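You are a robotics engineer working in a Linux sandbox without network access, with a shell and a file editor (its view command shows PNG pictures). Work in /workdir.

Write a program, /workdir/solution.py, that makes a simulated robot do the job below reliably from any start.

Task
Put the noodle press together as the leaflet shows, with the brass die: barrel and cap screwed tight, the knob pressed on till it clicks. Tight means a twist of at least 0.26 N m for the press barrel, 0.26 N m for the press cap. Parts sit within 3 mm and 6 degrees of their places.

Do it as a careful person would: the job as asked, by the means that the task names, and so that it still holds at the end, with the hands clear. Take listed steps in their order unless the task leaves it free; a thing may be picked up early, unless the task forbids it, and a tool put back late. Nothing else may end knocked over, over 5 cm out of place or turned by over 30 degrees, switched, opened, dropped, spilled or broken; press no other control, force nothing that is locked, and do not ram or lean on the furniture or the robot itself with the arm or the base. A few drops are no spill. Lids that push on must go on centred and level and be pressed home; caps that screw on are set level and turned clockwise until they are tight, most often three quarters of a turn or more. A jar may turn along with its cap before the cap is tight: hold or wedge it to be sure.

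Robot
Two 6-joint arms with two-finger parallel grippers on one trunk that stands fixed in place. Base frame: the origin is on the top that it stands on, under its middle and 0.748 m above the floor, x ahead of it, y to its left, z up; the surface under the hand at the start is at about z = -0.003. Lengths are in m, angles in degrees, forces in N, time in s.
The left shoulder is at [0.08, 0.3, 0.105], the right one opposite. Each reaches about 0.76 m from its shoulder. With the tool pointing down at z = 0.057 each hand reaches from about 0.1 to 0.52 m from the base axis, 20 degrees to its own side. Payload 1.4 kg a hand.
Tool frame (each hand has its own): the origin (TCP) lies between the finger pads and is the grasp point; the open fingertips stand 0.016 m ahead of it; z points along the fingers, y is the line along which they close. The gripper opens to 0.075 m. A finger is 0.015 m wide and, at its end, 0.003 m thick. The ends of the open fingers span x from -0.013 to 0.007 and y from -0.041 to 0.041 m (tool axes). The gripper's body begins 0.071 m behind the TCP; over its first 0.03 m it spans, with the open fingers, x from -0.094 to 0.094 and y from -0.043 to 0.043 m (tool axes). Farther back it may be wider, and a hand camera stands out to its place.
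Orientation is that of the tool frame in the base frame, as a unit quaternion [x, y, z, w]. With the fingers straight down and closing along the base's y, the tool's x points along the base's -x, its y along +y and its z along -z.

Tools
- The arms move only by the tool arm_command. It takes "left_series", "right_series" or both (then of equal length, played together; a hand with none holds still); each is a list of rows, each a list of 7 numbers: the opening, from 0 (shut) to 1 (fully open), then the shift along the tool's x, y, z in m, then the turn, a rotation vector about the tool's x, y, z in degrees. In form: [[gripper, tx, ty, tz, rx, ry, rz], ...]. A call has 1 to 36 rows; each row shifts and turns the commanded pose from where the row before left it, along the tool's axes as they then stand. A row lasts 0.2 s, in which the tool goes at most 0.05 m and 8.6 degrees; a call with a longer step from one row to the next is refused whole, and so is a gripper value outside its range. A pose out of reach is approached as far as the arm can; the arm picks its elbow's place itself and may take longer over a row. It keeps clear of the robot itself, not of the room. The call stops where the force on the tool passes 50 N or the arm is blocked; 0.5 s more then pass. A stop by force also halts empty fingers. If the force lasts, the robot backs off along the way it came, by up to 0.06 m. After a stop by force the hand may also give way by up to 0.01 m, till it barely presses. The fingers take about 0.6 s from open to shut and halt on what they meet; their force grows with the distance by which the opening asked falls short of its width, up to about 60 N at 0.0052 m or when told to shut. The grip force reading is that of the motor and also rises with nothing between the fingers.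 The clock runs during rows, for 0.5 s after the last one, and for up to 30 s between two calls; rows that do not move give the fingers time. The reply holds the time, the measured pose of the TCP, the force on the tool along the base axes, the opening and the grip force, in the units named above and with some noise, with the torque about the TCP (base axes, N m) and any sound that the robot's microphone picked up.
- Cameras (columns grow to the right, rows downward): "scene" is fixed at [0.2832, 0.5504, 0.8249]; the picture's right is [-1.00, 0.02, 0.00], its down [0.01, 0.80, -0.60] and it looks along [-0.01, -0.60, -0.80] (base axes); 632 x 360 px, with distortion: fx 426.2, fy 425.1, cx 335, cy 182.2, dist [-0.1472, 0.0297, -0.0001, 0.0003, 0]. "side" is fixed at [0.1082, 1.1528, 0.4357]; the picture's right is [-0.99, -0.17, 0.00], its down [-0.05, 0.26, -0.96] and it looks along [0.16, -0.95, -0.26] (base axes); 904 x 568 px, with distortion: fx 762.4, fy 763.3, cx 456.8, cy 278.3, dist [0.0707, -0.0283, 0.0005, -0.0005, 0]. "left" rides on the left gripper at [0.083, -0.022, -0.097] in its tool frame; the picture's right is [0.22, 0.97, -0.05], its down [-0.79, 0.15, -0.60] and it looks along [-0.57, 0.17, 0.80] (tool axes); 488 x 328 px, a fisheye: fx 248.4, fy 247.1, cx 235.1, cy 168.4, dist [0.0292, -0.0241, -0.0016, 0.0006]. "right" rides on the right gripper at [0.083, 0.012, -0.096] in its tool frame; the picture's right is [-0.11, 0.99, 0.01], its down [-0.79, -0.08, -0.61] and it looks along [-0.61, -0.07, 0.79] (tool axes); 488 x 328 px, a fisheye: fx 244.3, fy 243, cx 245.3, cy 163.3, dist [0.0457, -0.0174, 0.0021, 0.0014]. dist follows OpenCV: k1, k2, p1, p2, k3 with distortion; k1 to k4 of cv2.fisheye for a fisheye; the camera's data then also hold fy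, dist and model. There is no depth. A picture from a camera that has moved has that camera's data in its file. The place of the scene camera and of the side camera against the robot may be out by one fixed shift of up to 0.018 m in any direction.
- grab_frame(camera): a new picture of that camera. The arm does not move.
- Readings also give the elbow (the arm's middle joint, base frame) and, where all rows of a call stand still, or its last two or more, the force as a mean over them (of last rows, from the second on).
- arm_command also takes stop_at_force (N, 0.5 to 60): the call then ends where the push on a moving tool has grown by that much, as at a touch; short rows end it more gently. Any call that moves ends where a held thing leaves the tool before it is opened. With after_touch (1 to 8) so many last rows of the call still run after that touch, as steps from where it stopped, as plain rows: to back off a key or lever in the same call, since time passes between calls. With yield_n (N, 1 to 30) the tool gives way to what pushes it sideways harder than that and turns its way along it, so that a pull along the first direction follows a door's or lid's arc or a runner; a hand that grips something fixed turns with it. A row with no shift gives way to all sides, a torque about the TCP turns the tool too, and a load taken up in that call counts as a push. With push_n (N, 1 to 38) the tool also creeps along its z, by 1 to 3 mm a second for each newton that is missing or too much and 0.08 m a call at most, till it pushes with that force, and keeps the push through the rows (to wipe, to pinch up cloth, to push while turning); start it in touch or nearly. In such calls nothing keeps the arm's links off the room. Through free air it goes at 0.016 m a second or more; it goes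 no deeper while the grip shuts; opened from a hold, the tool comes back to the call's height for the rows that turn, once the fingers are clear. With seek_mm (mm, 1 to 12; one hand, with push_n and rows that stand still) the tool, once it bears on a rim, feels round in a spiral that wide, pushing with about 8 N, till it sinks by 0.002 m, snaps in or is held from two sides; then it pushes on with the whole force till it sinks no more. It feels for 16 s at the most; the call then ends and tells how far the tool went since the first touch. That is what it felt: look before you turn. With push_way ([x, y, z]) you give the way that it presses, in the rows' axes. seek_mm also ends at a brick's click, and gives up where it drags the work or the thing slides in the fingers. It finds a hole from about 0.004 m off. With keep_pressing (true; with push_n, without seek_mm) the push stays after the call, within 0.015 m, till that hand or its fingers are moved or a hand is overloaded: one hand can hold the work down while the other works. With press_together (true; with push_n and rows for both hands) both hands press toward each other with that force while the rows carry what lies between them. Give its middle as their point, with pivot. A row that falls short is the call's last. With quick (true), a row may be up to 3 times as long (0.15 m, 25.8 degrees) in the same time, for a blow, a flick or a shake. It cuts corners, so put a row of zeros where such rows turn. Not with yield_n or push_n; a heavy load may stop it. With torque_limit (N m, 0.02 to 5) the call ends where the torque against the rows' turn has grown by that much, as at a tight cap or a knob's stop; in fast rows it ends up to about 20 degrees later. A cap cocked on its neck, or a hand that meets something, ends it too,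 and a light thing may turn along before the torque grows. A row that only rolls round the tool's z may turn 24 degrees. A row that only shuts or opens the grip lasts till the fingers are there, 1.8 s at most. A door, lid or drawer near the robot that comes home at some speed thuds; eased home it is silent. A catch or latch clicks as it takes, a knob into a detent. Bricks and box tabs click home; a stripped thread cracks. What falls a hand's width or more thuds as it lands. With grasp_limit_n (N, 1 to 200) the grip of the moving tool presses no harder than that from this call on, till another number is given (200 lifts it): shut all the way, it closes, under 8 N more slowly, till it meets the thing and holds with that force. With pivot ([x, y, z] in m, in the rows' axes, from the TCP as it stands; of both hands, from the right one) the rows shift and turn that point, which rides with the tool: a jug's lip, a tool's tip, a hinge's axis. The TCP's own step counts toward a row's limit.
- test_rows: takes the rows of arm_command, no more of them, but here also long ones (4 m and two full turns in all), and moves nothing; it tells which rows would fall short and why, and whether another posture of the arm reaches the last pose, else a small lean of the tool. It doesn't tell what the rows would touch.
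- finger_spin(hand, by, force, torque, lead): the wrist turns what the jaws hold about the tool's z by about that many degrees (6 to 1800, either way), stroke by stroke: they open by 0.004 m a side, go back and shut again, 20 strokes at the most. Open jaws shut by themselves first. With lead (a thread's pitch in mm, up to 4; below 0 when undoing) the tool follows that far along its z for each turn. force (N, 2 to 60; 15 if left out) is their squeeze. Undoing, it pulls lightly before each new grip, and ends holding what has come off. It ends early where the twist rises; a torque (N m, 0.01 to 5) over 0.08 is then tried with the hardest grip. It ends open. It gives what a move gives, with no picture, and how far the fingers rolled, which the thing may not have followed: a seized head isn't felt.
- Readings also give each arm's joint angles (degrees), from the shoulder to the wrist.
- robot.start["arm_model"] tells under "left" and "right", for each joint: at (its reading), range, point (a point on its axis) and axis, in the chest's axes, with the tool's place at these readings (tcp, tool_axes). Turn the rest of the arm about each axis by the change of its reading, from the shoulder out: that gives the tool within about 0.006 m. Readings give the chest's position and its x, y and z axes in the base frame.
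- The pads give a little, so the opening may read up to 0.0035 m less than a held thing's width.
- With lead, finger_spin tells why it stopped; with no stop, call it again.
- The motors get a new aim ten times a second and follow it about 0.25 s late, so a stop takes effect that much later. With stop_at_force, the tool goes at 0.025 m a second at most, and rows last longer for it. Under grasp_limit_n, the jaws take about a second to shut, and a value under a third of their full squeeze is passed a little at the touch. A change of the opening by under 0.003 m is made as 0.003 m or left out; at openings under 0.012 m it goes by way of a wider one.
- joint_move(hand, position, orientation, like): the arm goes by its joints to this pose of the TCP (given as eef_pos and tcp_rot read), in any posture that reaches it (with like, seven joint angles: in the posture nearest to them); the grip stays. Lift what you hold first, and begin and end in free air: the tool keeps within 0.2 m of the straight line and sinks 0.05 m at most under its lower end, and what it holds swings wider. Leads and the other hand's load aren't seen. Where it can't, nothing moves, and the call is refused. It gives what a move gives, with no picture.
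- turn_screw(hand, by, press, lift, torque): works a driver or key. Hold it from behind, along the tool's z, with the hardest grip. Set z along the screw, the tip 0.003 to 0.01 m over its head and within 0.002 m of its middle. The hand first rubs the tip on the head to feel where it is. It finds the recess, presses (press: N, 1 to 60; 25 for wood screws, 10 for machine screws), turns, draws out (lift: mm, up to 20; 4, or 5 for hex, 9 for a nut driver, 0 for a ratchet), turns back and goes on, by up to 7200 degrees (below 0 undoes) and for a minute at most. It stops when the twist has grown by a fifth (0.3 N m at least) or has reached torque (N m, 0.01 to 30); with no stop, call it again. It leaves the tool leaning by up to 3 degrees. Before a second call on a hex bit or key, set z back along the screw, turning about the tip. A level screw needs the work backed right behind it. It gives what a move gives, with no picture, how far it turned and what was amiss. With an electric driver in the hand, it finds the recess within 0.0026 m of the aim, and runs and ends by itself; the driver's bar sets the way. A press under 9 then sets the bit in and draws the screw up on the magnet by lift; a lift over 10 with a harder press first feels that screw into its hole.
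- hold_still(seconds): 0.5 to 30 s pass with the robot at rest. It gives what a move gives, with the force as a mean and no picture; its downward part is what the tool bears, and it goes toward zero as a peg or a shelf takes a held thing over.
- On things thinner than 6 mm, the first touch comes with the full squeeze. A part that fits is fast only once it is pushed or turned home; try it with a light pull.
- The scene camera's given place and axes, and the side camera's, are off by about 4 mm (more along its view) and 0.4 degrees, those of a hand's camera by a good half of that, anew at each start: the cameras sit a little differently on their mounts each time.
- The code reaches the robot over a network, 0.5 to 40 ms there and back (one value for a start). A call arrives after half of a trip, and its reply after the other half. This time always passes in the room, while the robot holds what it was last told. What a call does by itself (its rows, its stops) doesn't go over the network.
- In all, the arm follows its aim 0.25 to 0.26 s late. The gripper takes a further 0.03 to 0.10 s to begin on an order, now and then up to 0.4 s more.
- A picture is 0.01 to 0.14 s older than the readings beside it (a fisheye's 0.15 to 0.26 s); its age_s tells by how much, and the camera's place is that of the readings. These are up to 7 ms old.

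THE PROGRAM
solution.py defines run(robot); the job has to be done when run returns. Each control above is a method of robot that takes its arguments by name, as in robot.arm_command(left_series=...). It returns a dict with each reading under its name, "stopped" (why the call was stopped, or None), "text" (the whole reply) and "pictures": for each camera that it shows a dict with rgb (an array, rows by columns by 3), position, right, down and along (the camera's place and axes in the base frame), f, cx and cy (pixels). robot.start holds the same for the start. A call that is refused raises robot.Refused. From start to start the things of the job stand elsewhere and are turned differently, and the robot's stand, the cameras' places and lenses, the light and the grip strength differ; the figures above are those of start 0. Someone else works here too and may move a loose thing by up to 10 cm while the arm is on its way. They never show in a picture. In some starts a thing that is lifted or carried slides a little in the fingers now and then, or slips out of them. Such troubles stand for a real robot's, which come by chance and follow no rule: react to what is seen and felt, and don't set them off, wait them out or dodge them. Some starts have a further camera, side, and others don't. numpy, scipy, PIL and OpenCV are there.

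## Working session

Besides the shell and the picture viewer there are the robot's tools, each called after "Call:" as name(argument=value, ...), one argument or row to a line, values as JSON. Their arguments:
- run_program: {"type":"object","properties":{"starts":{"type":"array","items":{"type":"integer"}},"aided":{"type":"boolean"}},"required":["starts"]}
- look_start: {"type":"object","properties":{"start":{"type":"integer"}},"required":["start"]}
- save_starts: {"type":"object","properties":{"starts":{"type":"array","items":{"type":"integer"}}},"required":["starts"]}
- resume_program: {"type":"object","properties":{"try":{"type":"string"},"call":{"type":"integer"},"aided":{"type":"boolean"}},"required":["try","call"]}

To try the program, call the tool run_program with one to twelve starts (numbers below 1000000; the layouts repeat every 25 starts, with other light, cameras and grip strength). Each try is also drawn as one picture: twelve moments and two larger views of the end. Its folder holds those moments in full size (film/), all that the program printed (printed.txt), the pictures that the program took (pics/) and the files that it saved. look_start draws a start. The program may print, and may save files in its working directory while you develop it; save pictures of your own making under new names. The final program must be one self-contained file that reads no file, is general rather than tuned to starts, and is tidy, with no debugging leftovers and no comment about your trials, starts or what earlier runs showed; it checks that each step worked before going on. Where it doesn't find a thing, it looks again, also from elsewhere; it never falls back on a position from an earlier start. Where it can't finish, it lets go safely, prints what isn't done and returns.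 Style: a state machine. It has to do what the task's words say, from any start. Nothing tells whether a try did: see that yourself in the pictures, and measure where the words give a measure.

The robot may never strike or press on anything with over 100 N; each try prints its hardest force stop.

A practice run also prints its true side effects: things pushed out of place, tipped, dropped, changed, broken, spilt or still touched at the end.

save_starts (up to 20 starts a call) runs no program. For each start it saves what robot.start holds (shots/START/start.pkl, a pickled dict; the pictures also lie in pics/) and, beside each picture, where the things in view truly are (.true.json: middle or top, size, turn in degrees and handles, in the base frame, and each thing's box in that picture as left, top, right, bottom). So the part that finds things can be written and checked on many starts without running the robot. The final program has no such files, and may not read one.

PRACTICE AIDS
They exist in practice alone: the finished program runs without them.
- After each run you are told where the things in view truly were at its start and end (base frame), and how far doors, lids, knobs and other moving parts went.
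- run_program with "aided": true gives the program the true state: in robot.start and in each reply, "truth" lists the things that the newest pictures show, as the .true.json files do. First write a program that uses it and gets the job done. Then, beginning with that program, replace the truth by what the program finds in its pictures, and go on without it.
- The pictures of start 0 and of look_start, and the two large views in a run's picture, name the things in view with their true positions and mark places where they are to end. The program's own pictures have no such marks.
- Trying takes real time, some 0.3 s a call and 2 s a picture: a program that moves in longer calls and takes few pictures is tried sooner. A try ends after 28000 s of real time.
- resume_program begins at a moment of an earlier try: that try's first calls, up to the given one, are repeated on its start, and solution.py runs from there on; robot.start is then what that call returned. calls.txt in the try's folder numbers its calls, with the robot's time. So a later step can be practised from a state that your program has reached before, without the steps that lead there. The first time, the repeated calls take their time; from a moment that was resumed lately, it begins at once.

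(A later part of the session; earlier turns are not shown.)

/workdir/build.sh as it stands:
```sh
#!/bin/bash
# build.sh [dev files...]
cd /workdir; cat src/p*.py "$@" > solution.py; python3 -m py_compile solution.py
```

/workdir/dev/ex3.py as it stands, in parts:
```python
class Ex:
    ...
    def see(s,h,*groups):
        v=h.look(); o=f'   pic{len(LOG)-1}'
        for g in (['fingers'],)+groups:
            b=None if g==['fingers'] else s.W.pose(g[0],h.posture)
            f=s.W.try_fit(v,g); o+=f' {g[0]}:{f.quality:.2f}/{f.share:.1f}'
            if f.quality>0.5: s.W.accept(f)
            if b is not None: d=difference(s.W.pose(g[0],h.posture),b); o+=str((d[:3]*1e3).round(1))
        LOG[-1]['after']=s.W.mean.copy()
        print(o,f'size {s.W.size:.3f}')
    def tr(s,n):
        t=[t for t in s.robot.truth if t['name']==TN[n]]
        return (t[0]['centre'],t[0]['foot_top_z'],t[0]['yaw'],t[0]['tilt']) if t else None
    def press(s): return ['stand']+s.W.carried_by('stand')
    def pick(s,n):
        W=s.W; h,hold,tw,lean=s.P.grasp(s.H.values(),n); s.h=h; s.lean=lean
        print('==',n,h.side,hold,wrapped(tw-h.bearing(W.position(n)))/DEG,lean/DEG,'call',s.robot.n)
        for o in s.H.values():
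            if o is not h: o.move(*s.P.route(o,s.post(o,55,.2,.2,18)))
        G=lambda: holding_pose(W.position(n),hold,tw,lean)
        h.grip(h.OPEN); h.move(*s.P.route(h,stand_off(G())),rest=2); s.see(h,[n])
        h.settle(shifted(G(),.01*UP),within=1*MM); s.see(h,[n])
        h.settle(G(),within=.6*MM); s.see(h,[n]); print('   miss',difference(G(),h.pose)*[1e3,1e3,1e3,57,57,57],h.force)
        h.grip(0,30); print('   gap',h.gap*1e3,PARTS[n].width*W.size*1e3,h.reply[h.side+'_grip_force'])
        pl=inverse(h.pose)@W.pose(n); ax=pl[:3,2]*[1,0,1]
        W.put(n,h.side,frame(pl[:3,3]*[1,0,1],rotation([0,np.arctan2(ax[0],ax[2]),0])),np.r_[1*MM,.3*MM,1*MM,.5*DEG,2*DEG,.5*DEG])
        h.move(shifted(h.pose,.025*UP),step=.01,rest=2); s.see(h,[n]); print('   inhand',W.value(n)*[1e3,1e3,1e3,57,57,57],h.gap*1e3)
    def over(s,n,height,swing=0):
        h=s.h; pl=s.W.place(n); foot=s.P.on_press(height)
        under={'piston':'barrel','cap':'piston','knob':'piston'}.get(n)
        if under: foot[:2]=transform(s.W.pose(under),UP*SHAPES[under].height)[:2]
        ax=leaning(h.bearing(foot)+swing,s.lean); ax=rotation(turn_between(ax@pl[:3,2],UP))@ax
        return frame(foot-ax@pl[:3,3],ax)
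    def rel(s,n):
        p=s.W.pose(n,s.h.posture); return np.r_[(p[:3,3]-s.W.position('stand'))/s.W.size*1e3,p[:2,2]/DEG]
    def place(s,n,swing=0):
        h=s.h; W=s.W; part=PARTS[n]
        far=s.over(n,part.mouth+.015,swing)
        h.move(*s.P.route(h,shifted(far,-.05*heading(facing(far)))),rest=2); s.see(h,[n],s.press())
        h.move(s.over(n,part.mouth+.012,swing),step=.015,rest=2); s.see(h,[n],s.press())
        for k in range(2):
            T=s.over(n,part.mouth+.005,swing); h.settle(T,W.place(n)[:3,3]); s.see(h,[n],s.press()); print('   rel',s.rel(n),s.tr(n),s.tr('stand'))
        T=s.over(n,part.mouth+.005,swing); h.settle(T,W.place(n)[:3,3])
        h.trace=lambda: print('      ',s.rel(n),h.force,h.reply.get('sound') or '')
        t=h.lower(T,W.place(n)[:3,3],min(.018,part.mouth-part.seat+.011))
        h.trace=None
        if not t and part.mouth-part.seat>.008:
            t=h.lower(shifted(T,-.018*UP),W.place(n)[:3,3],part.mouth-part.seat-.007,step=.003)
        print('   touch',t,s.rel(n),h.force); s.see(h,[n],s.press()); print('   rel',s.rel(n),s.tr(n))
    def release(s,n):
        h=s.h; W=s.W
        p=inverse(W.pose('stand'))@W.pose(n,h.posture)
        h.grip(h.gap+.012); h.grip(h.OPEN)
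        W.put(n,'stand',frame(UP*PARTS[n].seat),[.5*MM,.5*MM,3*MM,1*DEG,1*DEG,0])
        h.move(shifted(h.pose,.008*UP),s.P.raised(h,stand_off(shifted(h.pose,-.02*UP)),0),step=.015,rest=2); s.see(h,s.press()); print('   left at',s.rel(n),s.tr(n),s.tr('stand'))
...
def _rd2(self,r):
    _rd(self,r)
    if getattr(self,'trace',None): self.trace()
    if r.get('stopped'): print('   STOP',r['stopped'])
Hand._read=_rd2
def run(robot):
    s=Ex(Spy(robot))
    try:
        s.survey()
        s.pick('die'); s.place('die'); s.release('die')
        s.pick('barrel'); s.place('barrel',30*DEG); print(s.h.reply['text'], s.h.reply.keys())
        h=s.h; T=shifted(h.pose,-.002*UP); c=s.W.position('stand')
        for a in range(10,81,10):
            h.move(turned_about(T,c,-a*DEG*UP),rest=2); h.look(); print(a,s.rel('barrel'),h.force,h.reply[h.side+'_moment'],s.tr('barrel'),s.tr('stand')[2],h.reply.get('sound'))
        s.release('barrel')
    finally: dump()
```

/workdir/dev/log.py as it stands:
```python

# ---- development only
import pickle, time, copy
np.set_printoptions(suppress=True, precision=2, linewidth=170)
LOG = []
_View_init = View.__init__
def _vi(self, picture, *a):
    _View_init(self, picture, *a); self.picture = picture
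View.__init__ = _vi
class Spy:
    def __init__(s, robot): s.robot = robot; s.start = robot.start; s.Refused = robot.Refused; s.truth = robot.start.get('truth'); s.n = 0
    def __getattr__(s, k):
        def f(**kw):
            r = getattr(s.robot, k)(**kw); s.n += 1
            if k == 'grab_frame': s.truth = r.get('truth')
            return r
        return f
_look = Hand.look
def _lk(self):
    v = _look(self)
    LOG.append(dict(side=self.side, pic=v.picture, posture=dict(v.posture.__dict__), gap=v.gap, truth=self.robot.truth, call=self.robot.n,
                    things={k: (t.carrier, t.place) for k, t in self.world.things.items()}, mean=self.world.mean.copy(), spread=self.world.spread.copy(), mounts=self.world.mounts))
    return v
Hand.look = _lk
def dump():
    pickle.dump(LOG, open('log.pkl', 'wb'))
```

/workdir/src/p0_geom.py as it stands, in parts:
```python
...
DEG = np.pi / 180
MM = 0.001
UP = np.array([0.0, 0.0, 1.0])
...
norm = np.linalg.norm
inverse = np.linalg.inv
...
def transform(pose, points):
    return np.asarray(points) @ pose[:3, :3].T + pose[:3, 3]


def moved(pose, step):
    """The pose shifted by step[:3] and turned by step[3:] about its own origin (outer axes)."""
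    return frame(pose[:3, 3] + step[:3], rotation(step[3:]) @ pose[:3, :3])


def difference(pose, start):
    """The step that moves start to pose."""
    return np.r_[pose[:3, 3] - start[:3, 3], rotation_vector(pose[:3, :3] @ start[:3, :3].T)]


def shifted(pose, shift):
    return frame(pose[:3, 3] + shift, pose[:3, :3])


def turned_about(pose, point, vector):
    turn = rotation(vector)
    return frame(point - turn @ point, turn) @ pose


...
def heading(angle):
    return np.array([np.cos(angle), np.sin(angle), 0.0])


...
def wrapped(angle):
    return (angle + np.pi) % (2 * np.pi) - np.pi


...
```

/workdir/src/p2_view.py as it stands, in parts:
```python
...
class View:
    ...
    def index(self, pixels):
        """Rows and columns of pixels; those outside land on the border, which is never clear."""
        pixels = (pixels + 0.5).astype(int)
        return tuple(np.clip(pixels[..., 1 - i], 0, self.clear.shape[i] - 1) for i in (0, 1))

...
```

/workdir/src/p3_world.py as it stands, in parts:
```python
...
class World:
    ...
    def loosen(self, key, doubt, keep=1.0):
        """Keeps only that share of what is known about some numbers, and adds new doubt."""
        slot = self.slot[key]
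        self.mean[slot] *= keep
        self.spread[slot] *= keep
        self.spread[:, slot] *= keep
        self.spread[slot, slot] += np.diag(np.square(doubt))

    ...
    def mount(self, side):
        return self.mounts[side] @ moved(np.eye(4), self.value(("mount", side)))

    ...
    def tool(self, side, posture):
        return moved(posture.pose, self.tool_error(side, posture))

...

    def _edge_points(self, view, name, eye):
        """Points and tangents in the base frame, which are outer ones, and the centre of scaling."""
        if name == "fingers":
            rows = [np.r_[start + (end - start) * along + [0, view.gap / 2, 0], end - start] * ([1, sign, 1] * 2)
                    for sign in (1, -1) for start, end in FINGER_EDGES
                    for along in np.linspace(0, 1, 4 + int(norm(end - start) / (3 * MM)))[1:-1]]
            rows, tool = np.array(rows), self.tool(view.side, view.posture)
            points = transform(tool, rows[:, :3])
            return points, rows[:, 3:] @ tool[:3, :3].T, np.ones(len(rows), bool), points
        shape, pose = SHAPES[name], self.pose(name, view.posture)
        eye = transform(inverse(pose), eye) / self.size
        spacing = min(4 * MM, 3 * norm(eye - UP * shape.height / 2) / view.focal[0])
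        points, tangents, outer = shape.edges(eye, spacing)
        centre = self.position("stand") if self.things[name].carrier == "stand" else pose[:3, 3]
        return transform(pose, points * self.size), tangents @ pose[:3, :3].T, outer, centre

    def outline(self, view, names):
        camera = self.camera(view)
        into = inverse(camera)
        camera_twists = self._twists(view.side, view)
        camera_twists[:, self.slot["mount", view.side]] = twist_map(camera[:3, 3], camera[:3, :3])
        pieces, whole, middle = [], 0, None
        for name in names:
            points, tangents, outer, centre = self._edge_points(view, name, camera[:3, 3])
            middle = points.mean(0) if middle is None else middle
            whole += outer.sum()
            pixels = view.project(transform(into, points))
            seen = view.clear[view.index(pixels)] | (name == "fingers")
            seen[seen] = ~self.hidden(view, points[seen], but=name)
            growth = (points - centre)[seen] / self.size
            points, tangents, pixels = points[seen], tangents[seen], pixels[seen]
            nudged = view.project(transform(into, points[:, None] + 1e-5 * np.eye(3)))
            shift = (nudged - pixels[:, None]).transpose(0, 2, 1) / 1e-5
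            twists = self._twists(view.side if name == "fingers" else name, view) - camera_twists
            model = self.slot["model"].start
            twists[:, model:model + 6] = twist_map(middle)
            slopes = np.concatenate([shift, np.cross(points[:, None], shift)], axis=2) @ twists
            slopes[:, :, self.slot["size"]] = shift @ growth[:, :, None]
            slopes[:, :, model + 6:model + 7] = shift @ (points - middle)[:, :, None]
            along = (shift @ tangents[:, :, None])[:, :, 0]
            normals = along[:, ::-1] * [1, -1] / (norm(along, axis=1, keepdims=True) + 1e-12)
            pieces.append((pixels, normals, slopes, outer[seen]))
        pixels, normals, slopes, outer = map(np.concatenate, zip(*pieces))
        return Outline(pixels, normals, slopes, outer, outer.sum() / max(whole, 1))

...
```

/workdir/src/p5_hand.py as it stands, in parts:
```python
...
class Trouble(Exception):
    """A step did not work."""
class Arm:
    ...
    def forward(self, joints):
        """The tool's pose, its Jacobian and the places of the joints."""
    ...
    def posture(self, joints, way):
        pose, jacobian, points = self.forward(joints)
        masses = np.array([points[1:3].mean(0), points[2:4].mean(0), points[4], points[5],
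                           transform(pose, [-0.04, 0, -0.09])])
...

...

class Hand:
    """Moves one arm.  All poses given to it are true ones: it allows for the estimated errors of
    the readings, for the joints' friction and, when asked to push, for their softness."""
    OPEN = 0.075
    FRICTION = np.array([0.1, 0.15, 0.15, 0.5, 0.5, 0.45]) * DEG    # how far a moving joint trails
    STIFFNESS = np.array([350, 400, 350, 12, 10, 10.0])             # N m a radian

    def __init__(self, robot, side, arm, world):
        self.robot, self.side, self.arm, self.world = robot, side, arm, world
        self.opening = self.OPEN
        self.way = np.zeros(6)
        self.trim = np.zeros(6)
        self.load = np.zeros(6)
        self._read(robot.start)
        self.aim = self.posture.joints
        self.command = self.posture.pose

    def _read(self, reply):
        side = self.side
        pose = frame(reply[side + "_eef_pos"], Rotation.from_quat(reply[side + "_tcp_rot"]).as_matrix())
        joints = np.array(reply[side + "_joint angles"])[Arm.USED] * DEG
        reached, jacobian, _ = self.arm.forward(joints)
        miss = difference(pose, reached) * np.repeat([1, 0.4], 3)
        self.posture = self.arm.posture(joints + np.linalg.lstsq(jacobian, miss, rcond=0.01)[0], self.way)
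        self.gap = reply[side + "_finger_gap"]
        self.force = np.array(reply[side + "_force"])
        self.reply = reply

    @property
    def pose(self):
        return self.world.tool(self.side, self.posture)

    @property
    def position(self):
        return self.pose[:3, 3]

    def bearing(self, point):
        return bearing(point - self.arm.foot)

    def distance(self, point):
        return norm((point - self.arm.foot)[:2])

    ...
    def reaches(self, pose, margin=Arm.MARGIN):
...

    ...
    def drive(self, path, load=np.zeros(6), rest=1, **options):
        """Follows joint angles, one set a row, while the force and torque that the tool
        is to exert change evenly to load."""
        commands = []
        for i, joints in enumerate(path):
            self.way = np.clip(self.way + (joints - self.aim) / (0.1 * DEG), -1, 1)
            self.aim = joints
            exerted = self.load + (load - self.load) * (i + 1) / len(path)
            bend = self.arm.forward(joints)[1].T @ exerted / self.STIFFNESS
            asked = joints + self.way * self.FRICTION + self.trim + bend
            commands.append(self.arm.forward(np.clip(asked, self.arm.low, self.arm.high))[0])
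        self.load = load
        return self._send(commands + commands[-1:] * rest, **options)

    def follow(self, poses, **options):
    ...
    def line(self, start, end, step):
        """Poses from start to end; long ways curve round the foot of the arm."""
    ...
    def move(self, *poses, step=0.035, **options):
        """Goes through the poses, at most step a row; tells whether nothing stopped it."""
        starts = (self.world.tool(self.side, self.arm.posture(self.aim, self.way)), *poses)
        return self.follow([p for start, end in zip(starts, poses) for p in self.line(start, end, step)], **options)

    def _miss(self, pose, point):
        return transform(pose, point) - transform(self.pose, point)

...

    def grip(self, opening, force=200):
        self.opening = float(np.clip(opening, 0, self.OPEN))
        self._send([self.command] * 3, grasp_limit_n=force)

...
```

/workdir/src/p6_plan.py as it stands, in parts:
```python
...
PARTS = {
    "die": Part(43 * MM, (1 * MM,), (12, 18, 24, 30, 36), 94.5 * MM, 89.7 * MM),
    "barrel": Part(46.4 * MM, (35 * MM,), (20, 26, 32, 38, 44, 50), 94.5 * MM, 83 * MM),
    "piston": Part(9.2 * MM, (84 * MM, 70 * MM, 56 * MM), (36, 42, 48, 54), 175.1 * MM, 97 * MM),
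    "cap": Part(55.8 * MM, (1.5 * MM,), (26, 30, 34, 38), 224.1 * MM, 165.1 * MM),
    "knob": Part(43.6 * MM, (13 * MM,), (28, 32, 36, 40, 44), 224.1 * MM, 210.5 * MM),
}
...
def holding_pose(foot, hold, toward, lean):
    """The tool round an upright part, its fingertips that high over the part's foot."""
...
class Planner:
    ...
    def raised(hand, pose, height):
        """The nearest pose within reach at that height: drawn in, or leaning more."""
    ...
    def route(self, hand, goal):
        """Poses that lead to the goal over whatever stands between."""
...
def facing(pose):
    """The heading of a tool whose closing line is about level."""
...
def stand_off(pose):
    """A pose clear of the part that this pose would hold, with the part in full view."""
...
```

```bash
cd /workdir/src; python3 - <<'EOF'
s=open('p5_hand.py').read()
a=s.index("class Hand:"); b=s.index("    def _read(")
s=s[:a]+'''class Hand:
    """Moves one arm.  All poses given to it are true ones: it allows for the estimated errors of
    the readings, for how far the arm trails and, when asked to push, for the joints' softness."""
    OPEN = 0.075
    STIFFNESS = np.array([350, 400, 350, 12, 10, 10.0])    # N m a radian

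    def __init__(self, robot, side, arm, world):
        self.robot, self.side, self.arm, self.world = robot, side, arm, world
        self.opening = self.OPEN
        self.way = np.zeros(6)
        self.trim = np.zeros(6)
        self.load = np.zeros(6)
        self._read(robot.start)
        self.aim = self.posture.joints
        self.command = self.posture.pose

'''+s[b:]
a=s.index("            self.way = np.clip(self.way"); b=s.index("        self.load = load\n")
s=s[:a]+'''            self.way = np.clip(self.way + (joints - self.aim) / (0.3 * DEG), -1, 1)
            self.aim = joints
            exerted = self.load + (load - self.load) * (i + 1) / len(path)
            bend = self.arm.forward(joints)[1].T @ exerted / self.STIFFNESS
            commands.append(moved(self.arm.forward(joints + bend)[0], self.trim))
'''+s[b:]
s=s.replace('''    def bearing(self, point):''','''    @property
    def goal(self):
        """The pose that the tool was last sent to."""
        return self.world.tool(self.side, self.arm.posture(self.aim, self.way))

    def bearing(self, point):''')
s=s.replace("starts = (self.world.tool(self.side, self.arm.posture(self.aim, self.way)), *poses)","starts = (self.goal, *poses)")
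a=s.index("    def _miss("); b=s.index("    def grip(")
s=s[:a]+'''    def _steps_down(self, pose, point, step):
        """Goes down to the pose, steering a point of the tool onto its plumb line.
        Yields after each step how far that point has stayed behind."""
        height = max(0, self.goal[2, 3] - pose[2, 3])
        for left in np.linspace(height, 0, int(height / step) + 2)[1:]:
            goal = shifted(pose, left * UP)
            if not self.follow([goal], rest=0):
                raise Trouble(f"the {self.side} hand ran into something")
            miss = transform(goal, point) - transform(self.pose, point)
            yield -miss[2]
            self.trim[:2] += np.clip(0.5 * miss[:2], -MM, MM)

    def settle(self, pose, point=np.zeros(3)):
        """Comes down to a pose in free air, learning how far the arm trails on that way."""
        self.move(shifted(pose, 14 * MM * UP), shifted(pose, 6 * MM * UP), step=0.012)
        self.trim += difference(self.goal, self.pose)
        for lag in self._steps_down(pose, point, 1.6 * MM):
            self.trim[2] -= 0.4 * lag

    def lower(self, pose, point=np.zeros(3), step=1.2 * MM):
        """Goes on down to the pose; tells whether it came to bear on something first."""
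        unloaded = self.force[2]
        for lag in self._steps_down(pose, point, step):
            if lag > 2.5 * MM or lag > 1.0 * MM and self.force[2] > unloaded + 4:
                return True
            if lag < 0.3 * MM:
                unloaded = max(unloaded, self.force[2])
        return False

'''+s[b:]
open('p5_hand.py','w').write(s)
s=open('p3_world.py').read()
s=s.replace('''            seen = view.clear[view.index(pixels)] | (name == "fingers")
''','''            seen = view.clear[view.index(pixels)] | self._between_fingers(view, points) | (name == "fingers")
''')
s=s.replace('''    def _edge_points(''','''    def _between_fingers(self, view, points):
        """Which points the camera sees in the gap of its own fingers."""
        points = transform(inverse(self.tool(view.side, view.posture)), points)
        return ((np.abs(points[:, 1]) < view.gap / 2 - 3 * MM) & (points[:, 2] > -50 * MM)
                & (norm(points, axis=1) < 0.07) & (abs(self.mount(view.side)[1, 3]) < view.gap / 2 + 5 * MM))

    def _edge_points(''')
open('p3_world.py','w').write(s)
s=open('p6_plan.py').read()
s=s.replace("94.5 * MM, 89.7 * MM","97 * MM, 92 * MM").replace("94.5 * MM, 83 * MM","100 * MM, 93.5 * MM").replace("175.1 * MM, 97 * MM","184 * MM, 100 * MM")
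s=s.replace("224.1 * MM, 165.1 * MM","228 * MM, 178 * MM").replace("224.1 * MM, 210.5 * MM","228 * MM, 215 * MM")
open('p6_plan.py','w').write(s)

s=open('../dev/ex3.py').read()
s=s.replace("for g in (['fingers'],)+groups:","for g in ((['fingers'],) if h.gap>.07 else ())+groups:")
s=s.replace("""        h.settle(shifted(G(),.01*UP),within=1*MM); s.see(h,[n])
        h.settle(G(),within=.6*MM); s.see""","""        h.settle(shifted(G(),.008*UP)); s.see(h,[n])
        h.lower(G(),step=.002); s.see""")
s=s.replace("""        h.move(s.over(n,part.mouth+.012,swing),step=.015,rest=2); s.see(h,[n],s.press())
        for k in range(2):
            T=s.over(n,part.mouth+.005,swing); h.settle(T,W.place(n)[:3,3]); s.see(h,[n],s.press()); print('   rel',s.rel(n),s.tr(n),s.tr('stand'))
        T=s.over(n,part.mouth+.005,swing); h.settle(T,W.place(n)[:3,3])
""","""        if n=='die':
            for sw in (-40,40): h.move(s.over(n,part.mouth+.02,sw*DEG),rest=2); s.see(h,[n],s.press())
        h.move(s.over(n,part.mouth+.02,swing),step=.02,rest=2); s.see(h,[n],s.press())
        T=s.over(n,part.mouth+.005,swing); h.settle(T,W.place(n)[:3,3]); s.see(h,[n],s.press()); print('   rel',s.rel(n),s.tr(n),s.tr('stand'))
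        T=s.over(n,part.mouth+.005,swing)
""")
s=s.replace("t=h.lower(T,W.place(n)[:3,3],min(.018,part.mouth-part.seat+.011))","t=h.lower(s.over(n,part.mouth-.013,swing),W.place(n)[:3,3])")
s=s.replace("t=h.lower(shifted(T,-.018*UP),W.place(n)[:3,3],part.mouth-part.seat-.007,step=.003)","t=h.lower(s.over(n,part.seat-.008,swing),W.place(n)[:3,3],step=.003)")
s=s.replace("print('   touch',t,s.rel(n),h.force); s.see","print('   touch',t,s.rel(n),h.force); s.shake(n); s.see")
s=s.replace("""        h.grip(h.gap+.012); h.grip(h.OPEN)
""","""        s.letgo()
""")
s=s.replace("""    def release(s,n):""","""    def shake(s,n=None):
        s.W.loosen('stand',[2*MM,2*MM,0,0,0,3*DEG])
        if n: s.W.loosen(n,np.r_[.5*MM,.1*MM,.5*MM,.5*DEG,2*DEG,.5*DEG])
    def letgo(s):
        h=s.h; h.follow([h.pose]*3); h.grip(h.gap+.012); h.grip(h.OPEN); s.shake()
    def screw(s,n,hold,strokes):
        h=s.h; W=s.W
        for k in range(strokes):
            c=W.position(n); G=lambda sw: holding_pose(W.position(n),hold,h.bearing(c)+sw*DEG,s.lean)
            ok=[a for a in range(-60,61,10) if h.reaches(shifted(G(a),.015*UP),5*DEG) and h.reaches(G(a),5*DEG)]; a0,a1=max(ok),min(ok)
            cur=wrapped(facing(h.pose)-h.bearing(c))/DEG
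            h.move(*[shifted(G(a),.012*UP) for a in np.linspace(cur,a0,8)],rest=2); s.see(h,s.press())
            h.settle(G(a0)); h.grip(0,40); T=h.goal; c=W.position(n); print('stroke',k,a0,a1,s.tr(n),s.tr('stand'),h.force)
            F=np.r_[0,0,-12.,0,0,0]; h.follow([T]*3,load=F); print('    pushed',h.force,difference(h.pose,T)*[1e3,1e3,1e3,57,57,57])
            for a in range(10,a0-a1+1,10):
                Tg=turned_about(T,c,-a*DEG*UP); h.move(Tg,rest=3,load=F); m=h.reply[h.side+'_moment']
                if a%30==0 or m[2]>.25: s.robot.grab_frame(camera=h.side); print('    ',a,(difference(h.pose,Tg)*[1e3,1e3,1e3,57,57,57]).round(1),h.force,m,s.tr(n)[1:],s.tr('stand')[2])
                if m[2]>.6: break
            s.letgo()
            if m[2]>.6: break
        h.move(shifted(h.pose,.008*UP),s.P.raised(h,stand_off(shifted(h.pose,-.02*UP)),0),step=.015,rest=2); W.loosen(n,[0,0,2*MM,0,0,0]); s.see(h,s.press()); print('   left at',s.rel(n),s.tr(n),s.tr('stand'))
    def release(s,n):""")
s=s.replace("    if r.get('stopped'): print('   STOP',r['stopped'])","    if r.get('stopped'): print('   STOP',r['stopped'])\n    for k in r:\n        if not(k.startswith(('left','right','chest')) or k in('stopped','text','time_s','truth','pictures','arm_model')): print('   KEY',k,r[k])")
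a=s.index("        s.pick('barrel')")
s=s[:a]+"""        s.pick('barrel'); s.place('barrel'); s.release('barrel'); s.screw('barrel',.035,8)
        s.pick('piston'); s.place('piston'); s.release('piston')
        s.pick('cap'); s.place('cap'); s.release('cap'); s.screw('cap',-.002,8)
        s.pick('knob'); s.place('knob'); h=s.h; T=h.goal
        for f in range(5,41,5):
            h.follow([T]*2,load=np.r_[0,0,-f,0,0,0.],rest=3); s.robot.grab_frame(camera=h.side); print(f,s.rel('knob'),h.force,s.tr('knob'))
        s.release('knob')
    finally: dump()
"""
open('../dev/ex3.py','w').write(s)
EOF
../build.sh dev/log.py dev/ex3.py
```

```text
(no output)
```

Call:
run_program(
  starts=[0,6],
  aided=true,
)

```text
start 0: the program crashed; ended at 73 s after 52 calls; force stops 0; side effects: press die is still touched; picture: runs/013_start0/film.png
truly, at the start (base frame, m): press stand middle [0.387, 0.027, 0.044], turned -3.0 degrees; brass die middle [0.268, 0.261, 0.005], turned -5.0 degrees; press piston middle [0.384, -0.203, 0.064], turned 63.0 degrees; press barrel middle [0.404, 0.291, 0.046], turned -70.0 degrees; press cap middle [0.218, -0.188, 0.011], turned 75.0 degrees; wooden knob middle [0.287, -0.322, 0.02], turned 139.0 degrees; blue tray middle [0.361, 0.317, 0.003], turned -95.0 degrees; blue tray middle [0.327, -0.284, 0.003], turned -92.0 degrees; star die middle [0.294, 0.363, 0.005], turned 175.0 degrees; noodle press leaflet middle [0.64, 0.081, 0.13], turned -96.0 degrees
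truly, at the end (base frame, m): press stand middle [0.387, 0.027, 0.044], turned -3.0 degrees; brass die middle [0.351, 0.056, 0.108], turned -63.0 degrees; press piston middle [0.384, -0.203, 0.064], turned 63.0 degrees; press barrel middle [0.404, 0.291, 0.046], turned -70.0 degrees; press cap middle [0.218, -0.188, 0.011], turned 75.0 degrees; wooden knob middle [0.287, -0.322, 0.02], turned 139.0 degrees; blue tray middle [0.361, 0.317, 0.003], turned -95.0 degrees; noodle press leaflet middle [0.64, 0.081, 0.13], turned -96.0 degrees; blue tray middle [0.327, -0.284, 0.003], turned -92.0 degrees; star die middle [0.294, 0.363, 0.005], turned 175.0 degrees
{'stand': True, 'barrel': True, 'piston': True, 'cap': True, 'knob': True, 'die': True} 0.9644847916377404
== die left 0.001 29.99999999999999 12.0 call 30
   pic14 fingers:0.94/1.0 die:0.93/1.0[ 0.3 -0.   0.3] size 0.966
   pic15 fingers:0.91/1.0 die:0.82/1.0[ 0.3  0.4 -0.9] size 0.967
   pic16 fingers:0.86/1.0 die:0.83/1.0[0.2 0.3 0.4] size 0.969
   miss [ 1.19  0.22  0.22 -0.16 -0.7  -0.  ] [0.3 0.6 2.2]
   gap 40.599999999999994 41.6532537507853 27.6
   pic17 die:0.84/0.8[0.6 0.1 0.1] size 0.969
   inhand [ 0.02 -0.07  0.13  0.03 -1.93  0.01] 40.599999999999994
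   pic18 die:0.59/0.8[ 0.1 -0.3 -0.3] stand:0.78/0.7[ 0.4 -0.1  0.6] size 0.969
Traceback (most recent call last):
  File "solution.py", line 1224, in run
    s.pick('die'); s.place('die'); s.release('die')
                   ~~~~~~~^^^^^^^
  File "solution.py", line 1174, in place
    for sw in (-40,40): h.move(s.over(n,part.mouth+.02,sw*DEG),rest=2); s.see(h,[n],s.press())
                        ~~~~~~^^^^^^^^^^^^^^^^^^^^^^^^^^^^^^^^^^^^^^^^
  File "solution.py", line 916, in move
    return self.follow([p for start, end in zip(starts, poses) for p in self.line(start, end, step)], **options)
           ~~~~~~~~~~~^^^^^^^^^^^^^^^^^^^^^^^^^^^^^^^^^^^^^^^^^^^^^^^^^^^^^^^^^^^^^^^^^^^^^^^^^^^^^^^^^^^^^^^^^^
  File "solution.py", line 901, in follow
    raise Trouble(f"the {self.side} hand cannot reach its goal")
<run_path>.Trouble: the left hand cannot reach its goal

start 6: the program crashed; ended at 513 s after 442 calls; force stops 0; side effects: press cap is still touched; picture: runs/013_start6/film.png
truly, at the start (base frame, m): press stand middle [0.299, 0.289, 0.043], turned -167.0 degrees; brass die middle [0.152, 0.498, 0.005], turned -75.0 degrees; press piston middle [0.338, 0.071, 0.063], turned -161.0 degrees; press barrel middle [0.261, 0.568, 0.046], turned -35.0 degrees; press cap middle [0.181, 0.106, 0.011], turned -89.0 degrees; wooden knob middle [0.25, 0.082, 0.019], turned 154.0 degrees; noodle press leaflet middle [0.525, 0.338, 0.13], turned -84.0 degrees; blue tray middle [0.26, 0.005, 0.003], turned -85.0 degrees; blue tray middle [0.219, 0.588, 0.003], turned -91.0 degrees; star die middle [0.149, 0.629, 0.005], turned 179.0 degrees
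truly, at the end (base frame, m): press stand middle [0.299, 0.29, 0.043], turned -168.0 degrees; brass die middle [0.3, 0.29, 0.089], turned -175.0 degrees; press piston middle [0.298, 0.29, 0.155], turned -124.0 degrees; press barrel middle [0.299, 0.29, 0.126], turned 39.0 degrees; press cap middle [0.181, 0.103, 0.035], turned -89.0 degrees; wooden knob middle [0.25, 0.081, 0.019], turned 154.0 degrees; blue tray middle [0.26, 0.005, 0.003], turned -85.0 degrees; noodle press leaflet middle [0.525, 0.338, 0.13], turned -84.0 degrees
  2.6] 
       [ -0.64  -1.03 179.73   0.24  -0.01] [ 1.4 -0.6  2.4] 
       [ -0.85  -0.12 179.32   0.2   -0.04] [ 2.3 -0.6  1.8] 
       [ -0.85  -0.81 178.59   0.2   -0.01] [ 1.8 -0.1  2.8] 
       [ -0.78  -0.59 176.83   0.24  -0.01] [ 1.8 -0.8  0.7] 
       [ -0.89  -0.7  176.31   0.24  -0.01] [2.7 0.6 2.2] 
       [ -0.74  -0.8  174.13   0.24  -0.01] [ 1.2 -0.2  2.2] 
       [ -0.73  -1.12 173.51   0.24  -0.01] [ 2.3 -0.4  2. ] 
       [ -0.82  -0.59 172.89   0.23  -0.01] [ 3.2 -0.1  2.6] 
       [ -0.7   -0.48 170.72   0.19   0.05] [ 1.8 -1.4  1.9] 
   touch True [-0.24 -0.2  98.97 -0.74  0.11] [ 0.6 -1.2  5. ]
   pic50 piston:0.59/0.1[ 2.1 -1.   0.1] stand:0.85/0.3[-0.7  1.1  0.3] size 0.955
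   rel [ 2.14 -1.22 98.38 -1.82  0.45] ([0.298, 0.291, 0.155], [0.093, 0.217], -124.0, 0)
   pic51 fingers:0.96/1.0 stand:0.81/0.4[ 0.2 -0.5  0.4] size 0.955
   left at [-0.01 -0.43 98.82 -0.29 -0.35] ([0.298, 0.29, 0.155], [0.093, 0.216], -124.0, 0) ([0.299, 0.29, 0.043], [-0.003, 0.09], -168.0, 0)
== cap left 0.0015 29.99999999999999 26.0 call 423
   pic52 fingers:0.97/1.0 cap:0.81/1.0[ 0.1 -0.9 -0.9] size 0.955
   pic53 fingers:1.00/1.0 cap:0.83/1.0[-0.3 -0.5 -0.5] size 0.956
   pic54 fingers:1.00/1.0 cap:0.83/1.0[-0.  -0.1 -0.2] size 0.956
   miss [-0.04  1.3  -0.44 -0.09  0.11  0.6 ] [-0.3  0.6  2.5]
   gap 53.6 53.33952041644342 26.4
   pic55 cap:0.90/0.8[ 0.2 -0.3  0.5] size 0.956
   inhand [-0.4  -0.18 -0.32 -0.08 -0.41  0.1 ] 53.6
Traceback (most recent call last):
  File "solution.py", line 1227, in run
    s.pick('cap'); s.place('cap'); s.release('cap'); s.screw('cap',-.002,8)
                   ~~~~~~~^^^^^^^
  File "solution.py", line 1172, in place
    h.move(*s.P.route(h,shifted(far,-.05*heading(facing(far)))),rest=2); s.see(h,[n],s.press())
    ~~~~~~^^^^^^^^^^^^^^^^^^^^^^^^^^^^^^^^^^^^^^^^^^^^^^^^^^^^^^^^^^^^^
  File "solution.py", line 916, in move
    return self.follow([p for start, end in zip(starts, poses) for p in self.line(start, end, step)], **options)
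           ~~~~~~~~~~~^^^^^^^^^^^^^^^^^^^^^^^^^^^^^^^^^^^^^^^^^^^^^^^^^^^^^^^^^^^^^^^^^^^^^^^^^^^^^^^^^^^^^^^^^^
  File "solution.py", line 901, in follow
    raise Trouble(f"the {self.side} hand cannot reach its goal")
<run_path>.Trouble: the left hand cannot reach its goal
```

```bash
cd /workdir/runs; sed -n '/== barrel/,/== piston/p' 013_start6/printed.txt | sed -n '9,$p' | tr -s ' ' | cut -c1-150
```

```text
 pic29 barrel:0.89/0.7[-0.2 0.2 0. ] stand:0.84/0.5[0.2 0.2 0.1] size 0.954
 pic30 barrel:0.89/0.7[-0.1 0. 0. ] stand:0.78/0.5[-0.3 -0.2 -0.1] size 0.954
 pic31 barrel:0.89/0.7[-0. 0. -0.] stand:0.77/0.5[ 0. 0.1 -0. ] size 0.954
 rel [ 0.21 0.03 105.14 0.05 0.13] ([0.301, 0.289, 0.143], [0.098, 0.188], -90.0, 0) ([0.299, 0.289, 0.043], [-0.003, 0.09], -167.0, 0)
 [ -0.79 -0.44 102.58 0.07 0.16] [3.3 0.6 0.2] 
 [ -0.83 -0.09 100.8 0.03 0.13] [ 3. -0.3 0.3] 
 [ 0.49 0.51 100.83 -0.13 0.14] [ 1.2 -0.9 -0.7] 
 [ 0.92 0.3 100.1 -0.13 0.13] [ 1.2 -0.3 0.7] 
 [ 0.53 0. 97.68 -0.02 0.12] [ 1.4 -0.1 0.5] 
 [ 0.1 -0.77 96.73 -0.02 0.16] [3. 0.2 0.2] 
 [-0.23 -0.19 95.14 0.14 0.12] [ 4.1 0.3 -0.3] 
 [-0.01 -0.08 93.67 0.15 0.24] [ 2.9 -0.3 0.4] 
 [-1.05 -0.64 92.92 0.25 0.17] [ 3.1 -1.6 2.6] 
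 [-0.94 0.03 92.73 0.04 0.14] [ 2.1 -1.9 3.9] 
 [-0.89 -0.18 92.53 -0.02 0.14] [ 1.6 -0.5 7.4] 
 touch True [-0.89 -0.18 92.53 -0.02 0.14] [ 1.6 -0.5 7.4]
 pic32 barrel:0.86/0.7[-0.2 0.1 -0.3] stand:0.78/0.5[0.3 0. 0.1] size 0.954
 rel [-1.3 0.07 92.38 0.46 -0.1 ] ([0.299, 0.289, 0.131], [0.086, 0.175], -89.0, 0)
 pic33 fingers:0.93/1.0 stand:0.84/0.7[-0.3 0. 0.1] size 0.954
 left at [-1.38 0.04 92.12 0.61 -0.09] ([0.299, 0.289, 0.131], [0.086, 0.175], -89.0, 0) ([0.299, 0.289, 0.043], [-0.003, 0.09], -167.0, 0)
 pic34 fingers:0.94/1.0 stand:0.84/0.6[ 0.5 -0.5 -1.4] size 0.955
stroke 0 60 -60 ([0.299, 0.289, 0.131], [0.086, 0.175], -89.0, 0) ([0.299, 0.289, 0.043], [-0.003, 0.09], -167.0, 0) [-0.8 -0.4 -0.7]
 pushed [-3.4 0. 8.4] [-0.21 0.64 -1.59 0.26 0.04 0.15]
 30 [-0.4 0. -1.4 0.1 0.1 1.8] [ 2. -0.4 8.3] [-0.29, -0.26, 0.13] ([0.086, 0.175], -117.0, 0) -167.0
 60 [-0.3 0.8 -1.8 0.1 0. 1.6] [ 1.5 -0.2 7.9] [-0.37, 0.0, 0.11] ([0.086, 0.175], -148.0, 0) -167.0
 90 [-0.1 0.5 -2.3 0.3 -0.1 1.5] [-0.6 -1.3 7.2] [-0.21, 0.19, 0.11] ([0.086, 0.175], -178.0, 0) -167.0
 120 [ 0.3 1. -2.5 0.4 -0.1 1.7] [-1.7 -2.1 4.9] [-0.1, 0.29, 0.09] ([0.085, 0.175], 152.0, 0) -167.0
 pic35 fingers:0.91/1.0 stand:0.85/0.6[ 0.1 -0.3 -0.2] size 0.955
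stroke 1 60 -60 ([0.299, 0.289, 0.13], [0.085, 0.175], 152.0, 0) ([0.299, 0.289, 0.043], [-0.003, 0.09], -167.0, 0) [-0.1 -0.4 0. ]
 pushed [-0.7 0.5 8.3] [-0.23 0.56 -0.95 0.18 0.1 0.22]
 30 [-0.5 1.1 -1.1 0.2 0.2 1.3] [ 1.7 -2.4 8. ] [0.06, -0.21, 0.1] ([0.085, 0.175], 124.0, 0) -167.0
 60 [-0.4 1.1 -1.3 0.3 0.4 1.8] [-0.3 -1. 4.8] [-0.29, -0.15, 0.13] ([0.085, 0.174], 94.0, 0) -167.0
 90 [-0.2 1.2 -1.9 0.2 -0. 1.4] [-1.7 -2.5 5.6] [-0.02, 0.08, 0.07] ([0.085, 0.174], 64.0, 0) -167.0
 120 [-1. 3. -1.7 0.8 0.5 1. ] [-3. -3.6 1.8] [0.23, -0.2, 0.07] ([0.085, 0.174], 34.0, 0) -168.0
 pic36 fingers:0.93/1.0 stand:0.86/0.6[-1.2 2.2 -0.1] size 0.955
stroke 2 60 -60 ([0.298, 0.291, 0.13], [0.085, 0.174], 34.0, 0) ([0.298, 0.291, 0.043], [-0.003, 0.09], -168.0, 0) [-0.5 -1.2 0.3]
 pushed [ 2.5 -1. 4.5] [-0.13 0.32 -1.17 0.07 -0.24 0. ]
 30 [-0.5 0.5 -1.6 0.4 -0.5 1.1] [ 2. -0.6 9.2] [-0.18, -0.19, 0.09] ([0.085, 0.174], 4.0, 0) -168.0
 60 [-0.1 0.7 -1.6 0. -0.2 1. ] [ 3.8 -1.2 5.9] [-0.12, 0.09, 0.08] ([0.085, 0.174], -26.0, 0) -168.0
 90 [-0. 0.7 -2.4 -0. -0.4 1.1] [ 0.1 -0.8 2.5] [-0.25, 0.26, 0.1] ([0.084, 0.174], -57.0, 0) -168.0
 120 [ 0.3 1.1 -2.3 0.3 -0.1 0.8] [-2.1 -1. 0.3] [-0.18, 0.05, 0.12] ([0.084, 0.174], -87.0, 0) -168.0
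 pic37 fingers:0.93/1.0 stand:0.83/0.6[-0.1 -0.3 0.1] size 0.955
stroke 3 60 -60 ([0.298, 0.291, 0.129], [0.084, 0.174], -87.0, 0) ([0.298, 0.291, 0.043], [-0.003, 0.09], -168.0, 0) [-1.3 0.5 0.9]
 pushed [-0.5 0.6 14. ] [ 0.12 0.84 -0.62 0.35 0.01 0.1 ]
 30 [ 0.1 0.5 -0.8 0.5 0.1 1.6] [ 0.7 -0.9 9.8] [-0.28, -0.29, 0.11] ([0.084, 0.173], -115.0, 0) -168.0
 60 [ 0. 0.8 -1.4 0.5 -0. 1.4] [ 2.2 -1.3 14.3] [-0.26, 0.1, 0.11] ([0.084, 0.173], -146.0, 0) -168.0
 90 [ 0.4 0.7 -1.8 0.7 0.2 1.5] [-1.4 0.2 6.8] [-0.24, 0.24, 0.14] ([0.084, 0.173], -176.0, 0) -168.0
 120 [ 0.3 0.7 -2.1 0.8 0.2 1.3] [-1.7 -3. 4.5] [0.08, 0.03, 0.05] ([0.084, 0.173], 154.0, 0) -168.0
 pic38 fingers:0.94/1.0 stand:0.83/0.6[-0.2 -0.7 0.1] size 0.954
stroke 4 60 -60 ([0.298, 0.291, 0.128], [0.084, 0.173], 154.0, 0) ([0.298, 0.291, 0.043], [-0.003, 0.09], -168.0, 0) [ 2.5 -1.8 1.6]
 pushed [0.3 1.4 9.6] [-0.91 -0.52 -1.12 0.45 -0.09 -0.14]
 30 [-1.5 0.3 -1.9 0.5 0.2 1.3] [-2. 0.7 8.5] [-0.3, -0.36, 0.09] ([0.083, 0.173], 126.0, 0) -168.0
 60 [-1.8 1.5 -2.2 0.5 0.4 1. ] [ 1.3 -1.2 11.3] [-0.07, -0.12, 0.07] ([0.083, 0.173], 96.0, 0) -168.0
 90 [-1.5 1.6 -2.6 0.9 0.1 1.2] [-1.9 0.2 7.6] [-0.39, 0.05, 0.11] ([0.083, 0.172], 66.0, 0) -168.0
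 120 [-0.4 2.7 -2.5 1.5 0.2 1.2] [-1.9 -1.3 2.7] [-0.16, 0.23, 0.1] ([0.083, 0.172], 36.0, 0) -168.0
 pic39 fingers:0.94/1.0 stand:0.80/0.6[0. 0.1 0.1] size 0.954
stroke 5 60 -60 ([0.299, 0.291, 0.128], [0.083, 0.172], 36.0, 0) ([0.299, 0.291, 0.043], [-0.003, 0.09], -168.0, 0) [0.9 0.6 0.7]
 pushed [-2.7 0.1 12.7] [-0.7 0.43 -0.75 0.24 0.23 0.23]
 30 [-1. 1.1 -1.3 0.3 0.4 1.6] [ 0.1 -0.4 9.1] [-0.14, -0.2, 0.09] ([0.083, 0.172], 7.0, 0) -168.0
 60 [-0.9 1.5 -1.8 0.4 0.5 1.6] [-1. -0.4 8.7] [-0.24, -0.03, 0.11] ([0.083, 0.172], -23.0, 0) -168.0
 90 [-0.5 1.7 -2.6 0.5 0.4 1.4] [-1.9 -1.8 10.8] [-0.03, 0.04, 0.09] ([0.083, 0.172], -54.0, 0) -168.0
 120 [-0.2 1.9 -2.8 0.9 0.2 1.3] [-2.5 -1. 8.1] [-0.13, -0.04, 0.07] ([0.082, 0.172], -85.0, 0) -168.0
 pic40 fingers:0.96/1.0 stand:0.75/0.6[-0.7 -0.3 0.1] size 0.954
stroke 6 60 -60 ([0.299, 0.291, 0.127], [0.082, 0.172], -85.0, 0) ([0.299, 0.291, 0.043], [-0.003, 0.09], -168.0, 0) [ 2.8 -1.3 1.9]
 pushed [-4.4 1.5 6.7] [-0.29 0.26 -1.17 0.59 0.07 0.15]
 30 [-0.4 -0. -1.6 0.3 0.3 1.6] [2.2 0.5 4.7] [-0.35, -0.34, 0.12] ([0.082, 0.172], -113.0, 0) -168.0
 60 [-0. 1.2 -2.4 0.5 0.5 1.2] [-2.8 0.1 5.1] [-0.35, -0.21, 0.12] ([0.082, 0.171], -144.0, 0) -168.0
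 90 [-0.1 0.9 -2.8 0.8 -0.1 1.6] [-0.7 0.9 3.7] [-0.44, 0.29, 0.1] ([0.082, 0.171], -173.0, 0) -168.0
 120 [ 0.5 2.5 -2.8 1.1 0.3 1.2] [-2.1 -3. 2.2] [0.1, 0.21, 0.08] ([0.082, 0.171], 156.0, 0) -168.0
 pic41 fingers:0.93/1.0 stand:0.71/0.6[ 0. -1.5 -0. ] size 0.954
stroke 7 60 -60 ([0.299, 0.29, 0.126], [0.082, 0.171], 156.0, 0) ([0.299, 0.29, 0.043], [-0.003, 0.09], -168.0, 0) [ 3.6 -2.8 2.9]
 pushed [-1.5 -1.5 6.9] [-0.97 0.7 -1.29 0.26 0.21 0.13]
 30 [-1.6 1.1 -1.9 0.1 0.5 1.4] [ 0.4 -0.9 7.9] [-0.19, -0.33, 0.13] ([0.082, 0.171], 128.0, 0) -168.0
 60 [-1.6 1.6 -2.4 0.5 0.5 1.6] [2.4 1.4 6.8] [-0.4, -0.16, 0.11] ([0.081, 0.171], 99.0, 0) -168.0
 90 [-0.9 3.3 -2.7 0.8 -0.1 1.4] [-1.2 0.5 3.8] [-0.29, 0.1, 0.1] ([0.081, 0.171], 68.0, 0) -168.0
 120 [ 0. 4.3 -2.7 1.6 0.2 1.4] [-1.8 -0.3 2.3] [-0.16, 0.26, 0.07] ([0.081, 0.17], 39.0, 0) -168.0
 pic42 fingers:0.94/1.0 stand:0.82/0.8[ 1.2 1.7 -0.3] size 0.954
 left at [-0.33 -0.67 86.35 -0.31 -0.1 ] ([0.299, 0.29, 0.126], [0.081, 0.17], 39.0, 0) ([0.299, 0.29, 0.043], [-0.003, 0.09], -168.0, 0)
== piston left 0.084 0.0 36.0 call 350
```

```bash
cd /workdir/src; python3 - <<'EOF'
s=open('../dev/ex3.py').read()
s=s.replace("h.move(*s.P.route(h,shifted(far,-.05*heading(facing(far)))),rest=2)","h.move(*s.P.route(h,s.P.raised(h,shifted(far,-.05*heading(facing(far))),0)),rest=2)")
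s=s.replace("h.move(s.over(n,part.mouth+.02,sw*DEG),rest=2)","h.move(s.P.raised(h,s.over(n,part.mouth+.03,sw*DEG),0),rest=2)")
s=s.replace("if a%30==0 or m[2]>.25:","if a==a0-a1 or m[2]>.2:").replace(",8)\n",",20)\n")
s=s.replace("h.trace=lambda: print('      ',s.rel(n),h.force,h.reply.get('sound') or '')","h.trace=lambda: print('      ',s.rel(n).round(1)[:3],h.force[2])")
s=s.replace("print('stroke',k,a0,a1,s.tr(n),s.tr('stand'),h.force)","print('stroke',k,a0,a1,s.tr(n)[1:],s.tr('stand')[0])").replace("; print('    pushed',h.force,difference(h.pose,T)*[1e3,1e3,1e3,57,57,57])","")
s=s.replace("shifted(G(a),.015*UP),5*DEG) and h.reaches(G(a),5*DEG)]","shifted(G(a),.016*UP),5*DEG) and h.reaches(G(a),5*DEG)]")
open('../dev/ex3.py','w').write(s)
EOF
../build.sh dev/log.py dev/ex3.py
```

```text
(no output)
```

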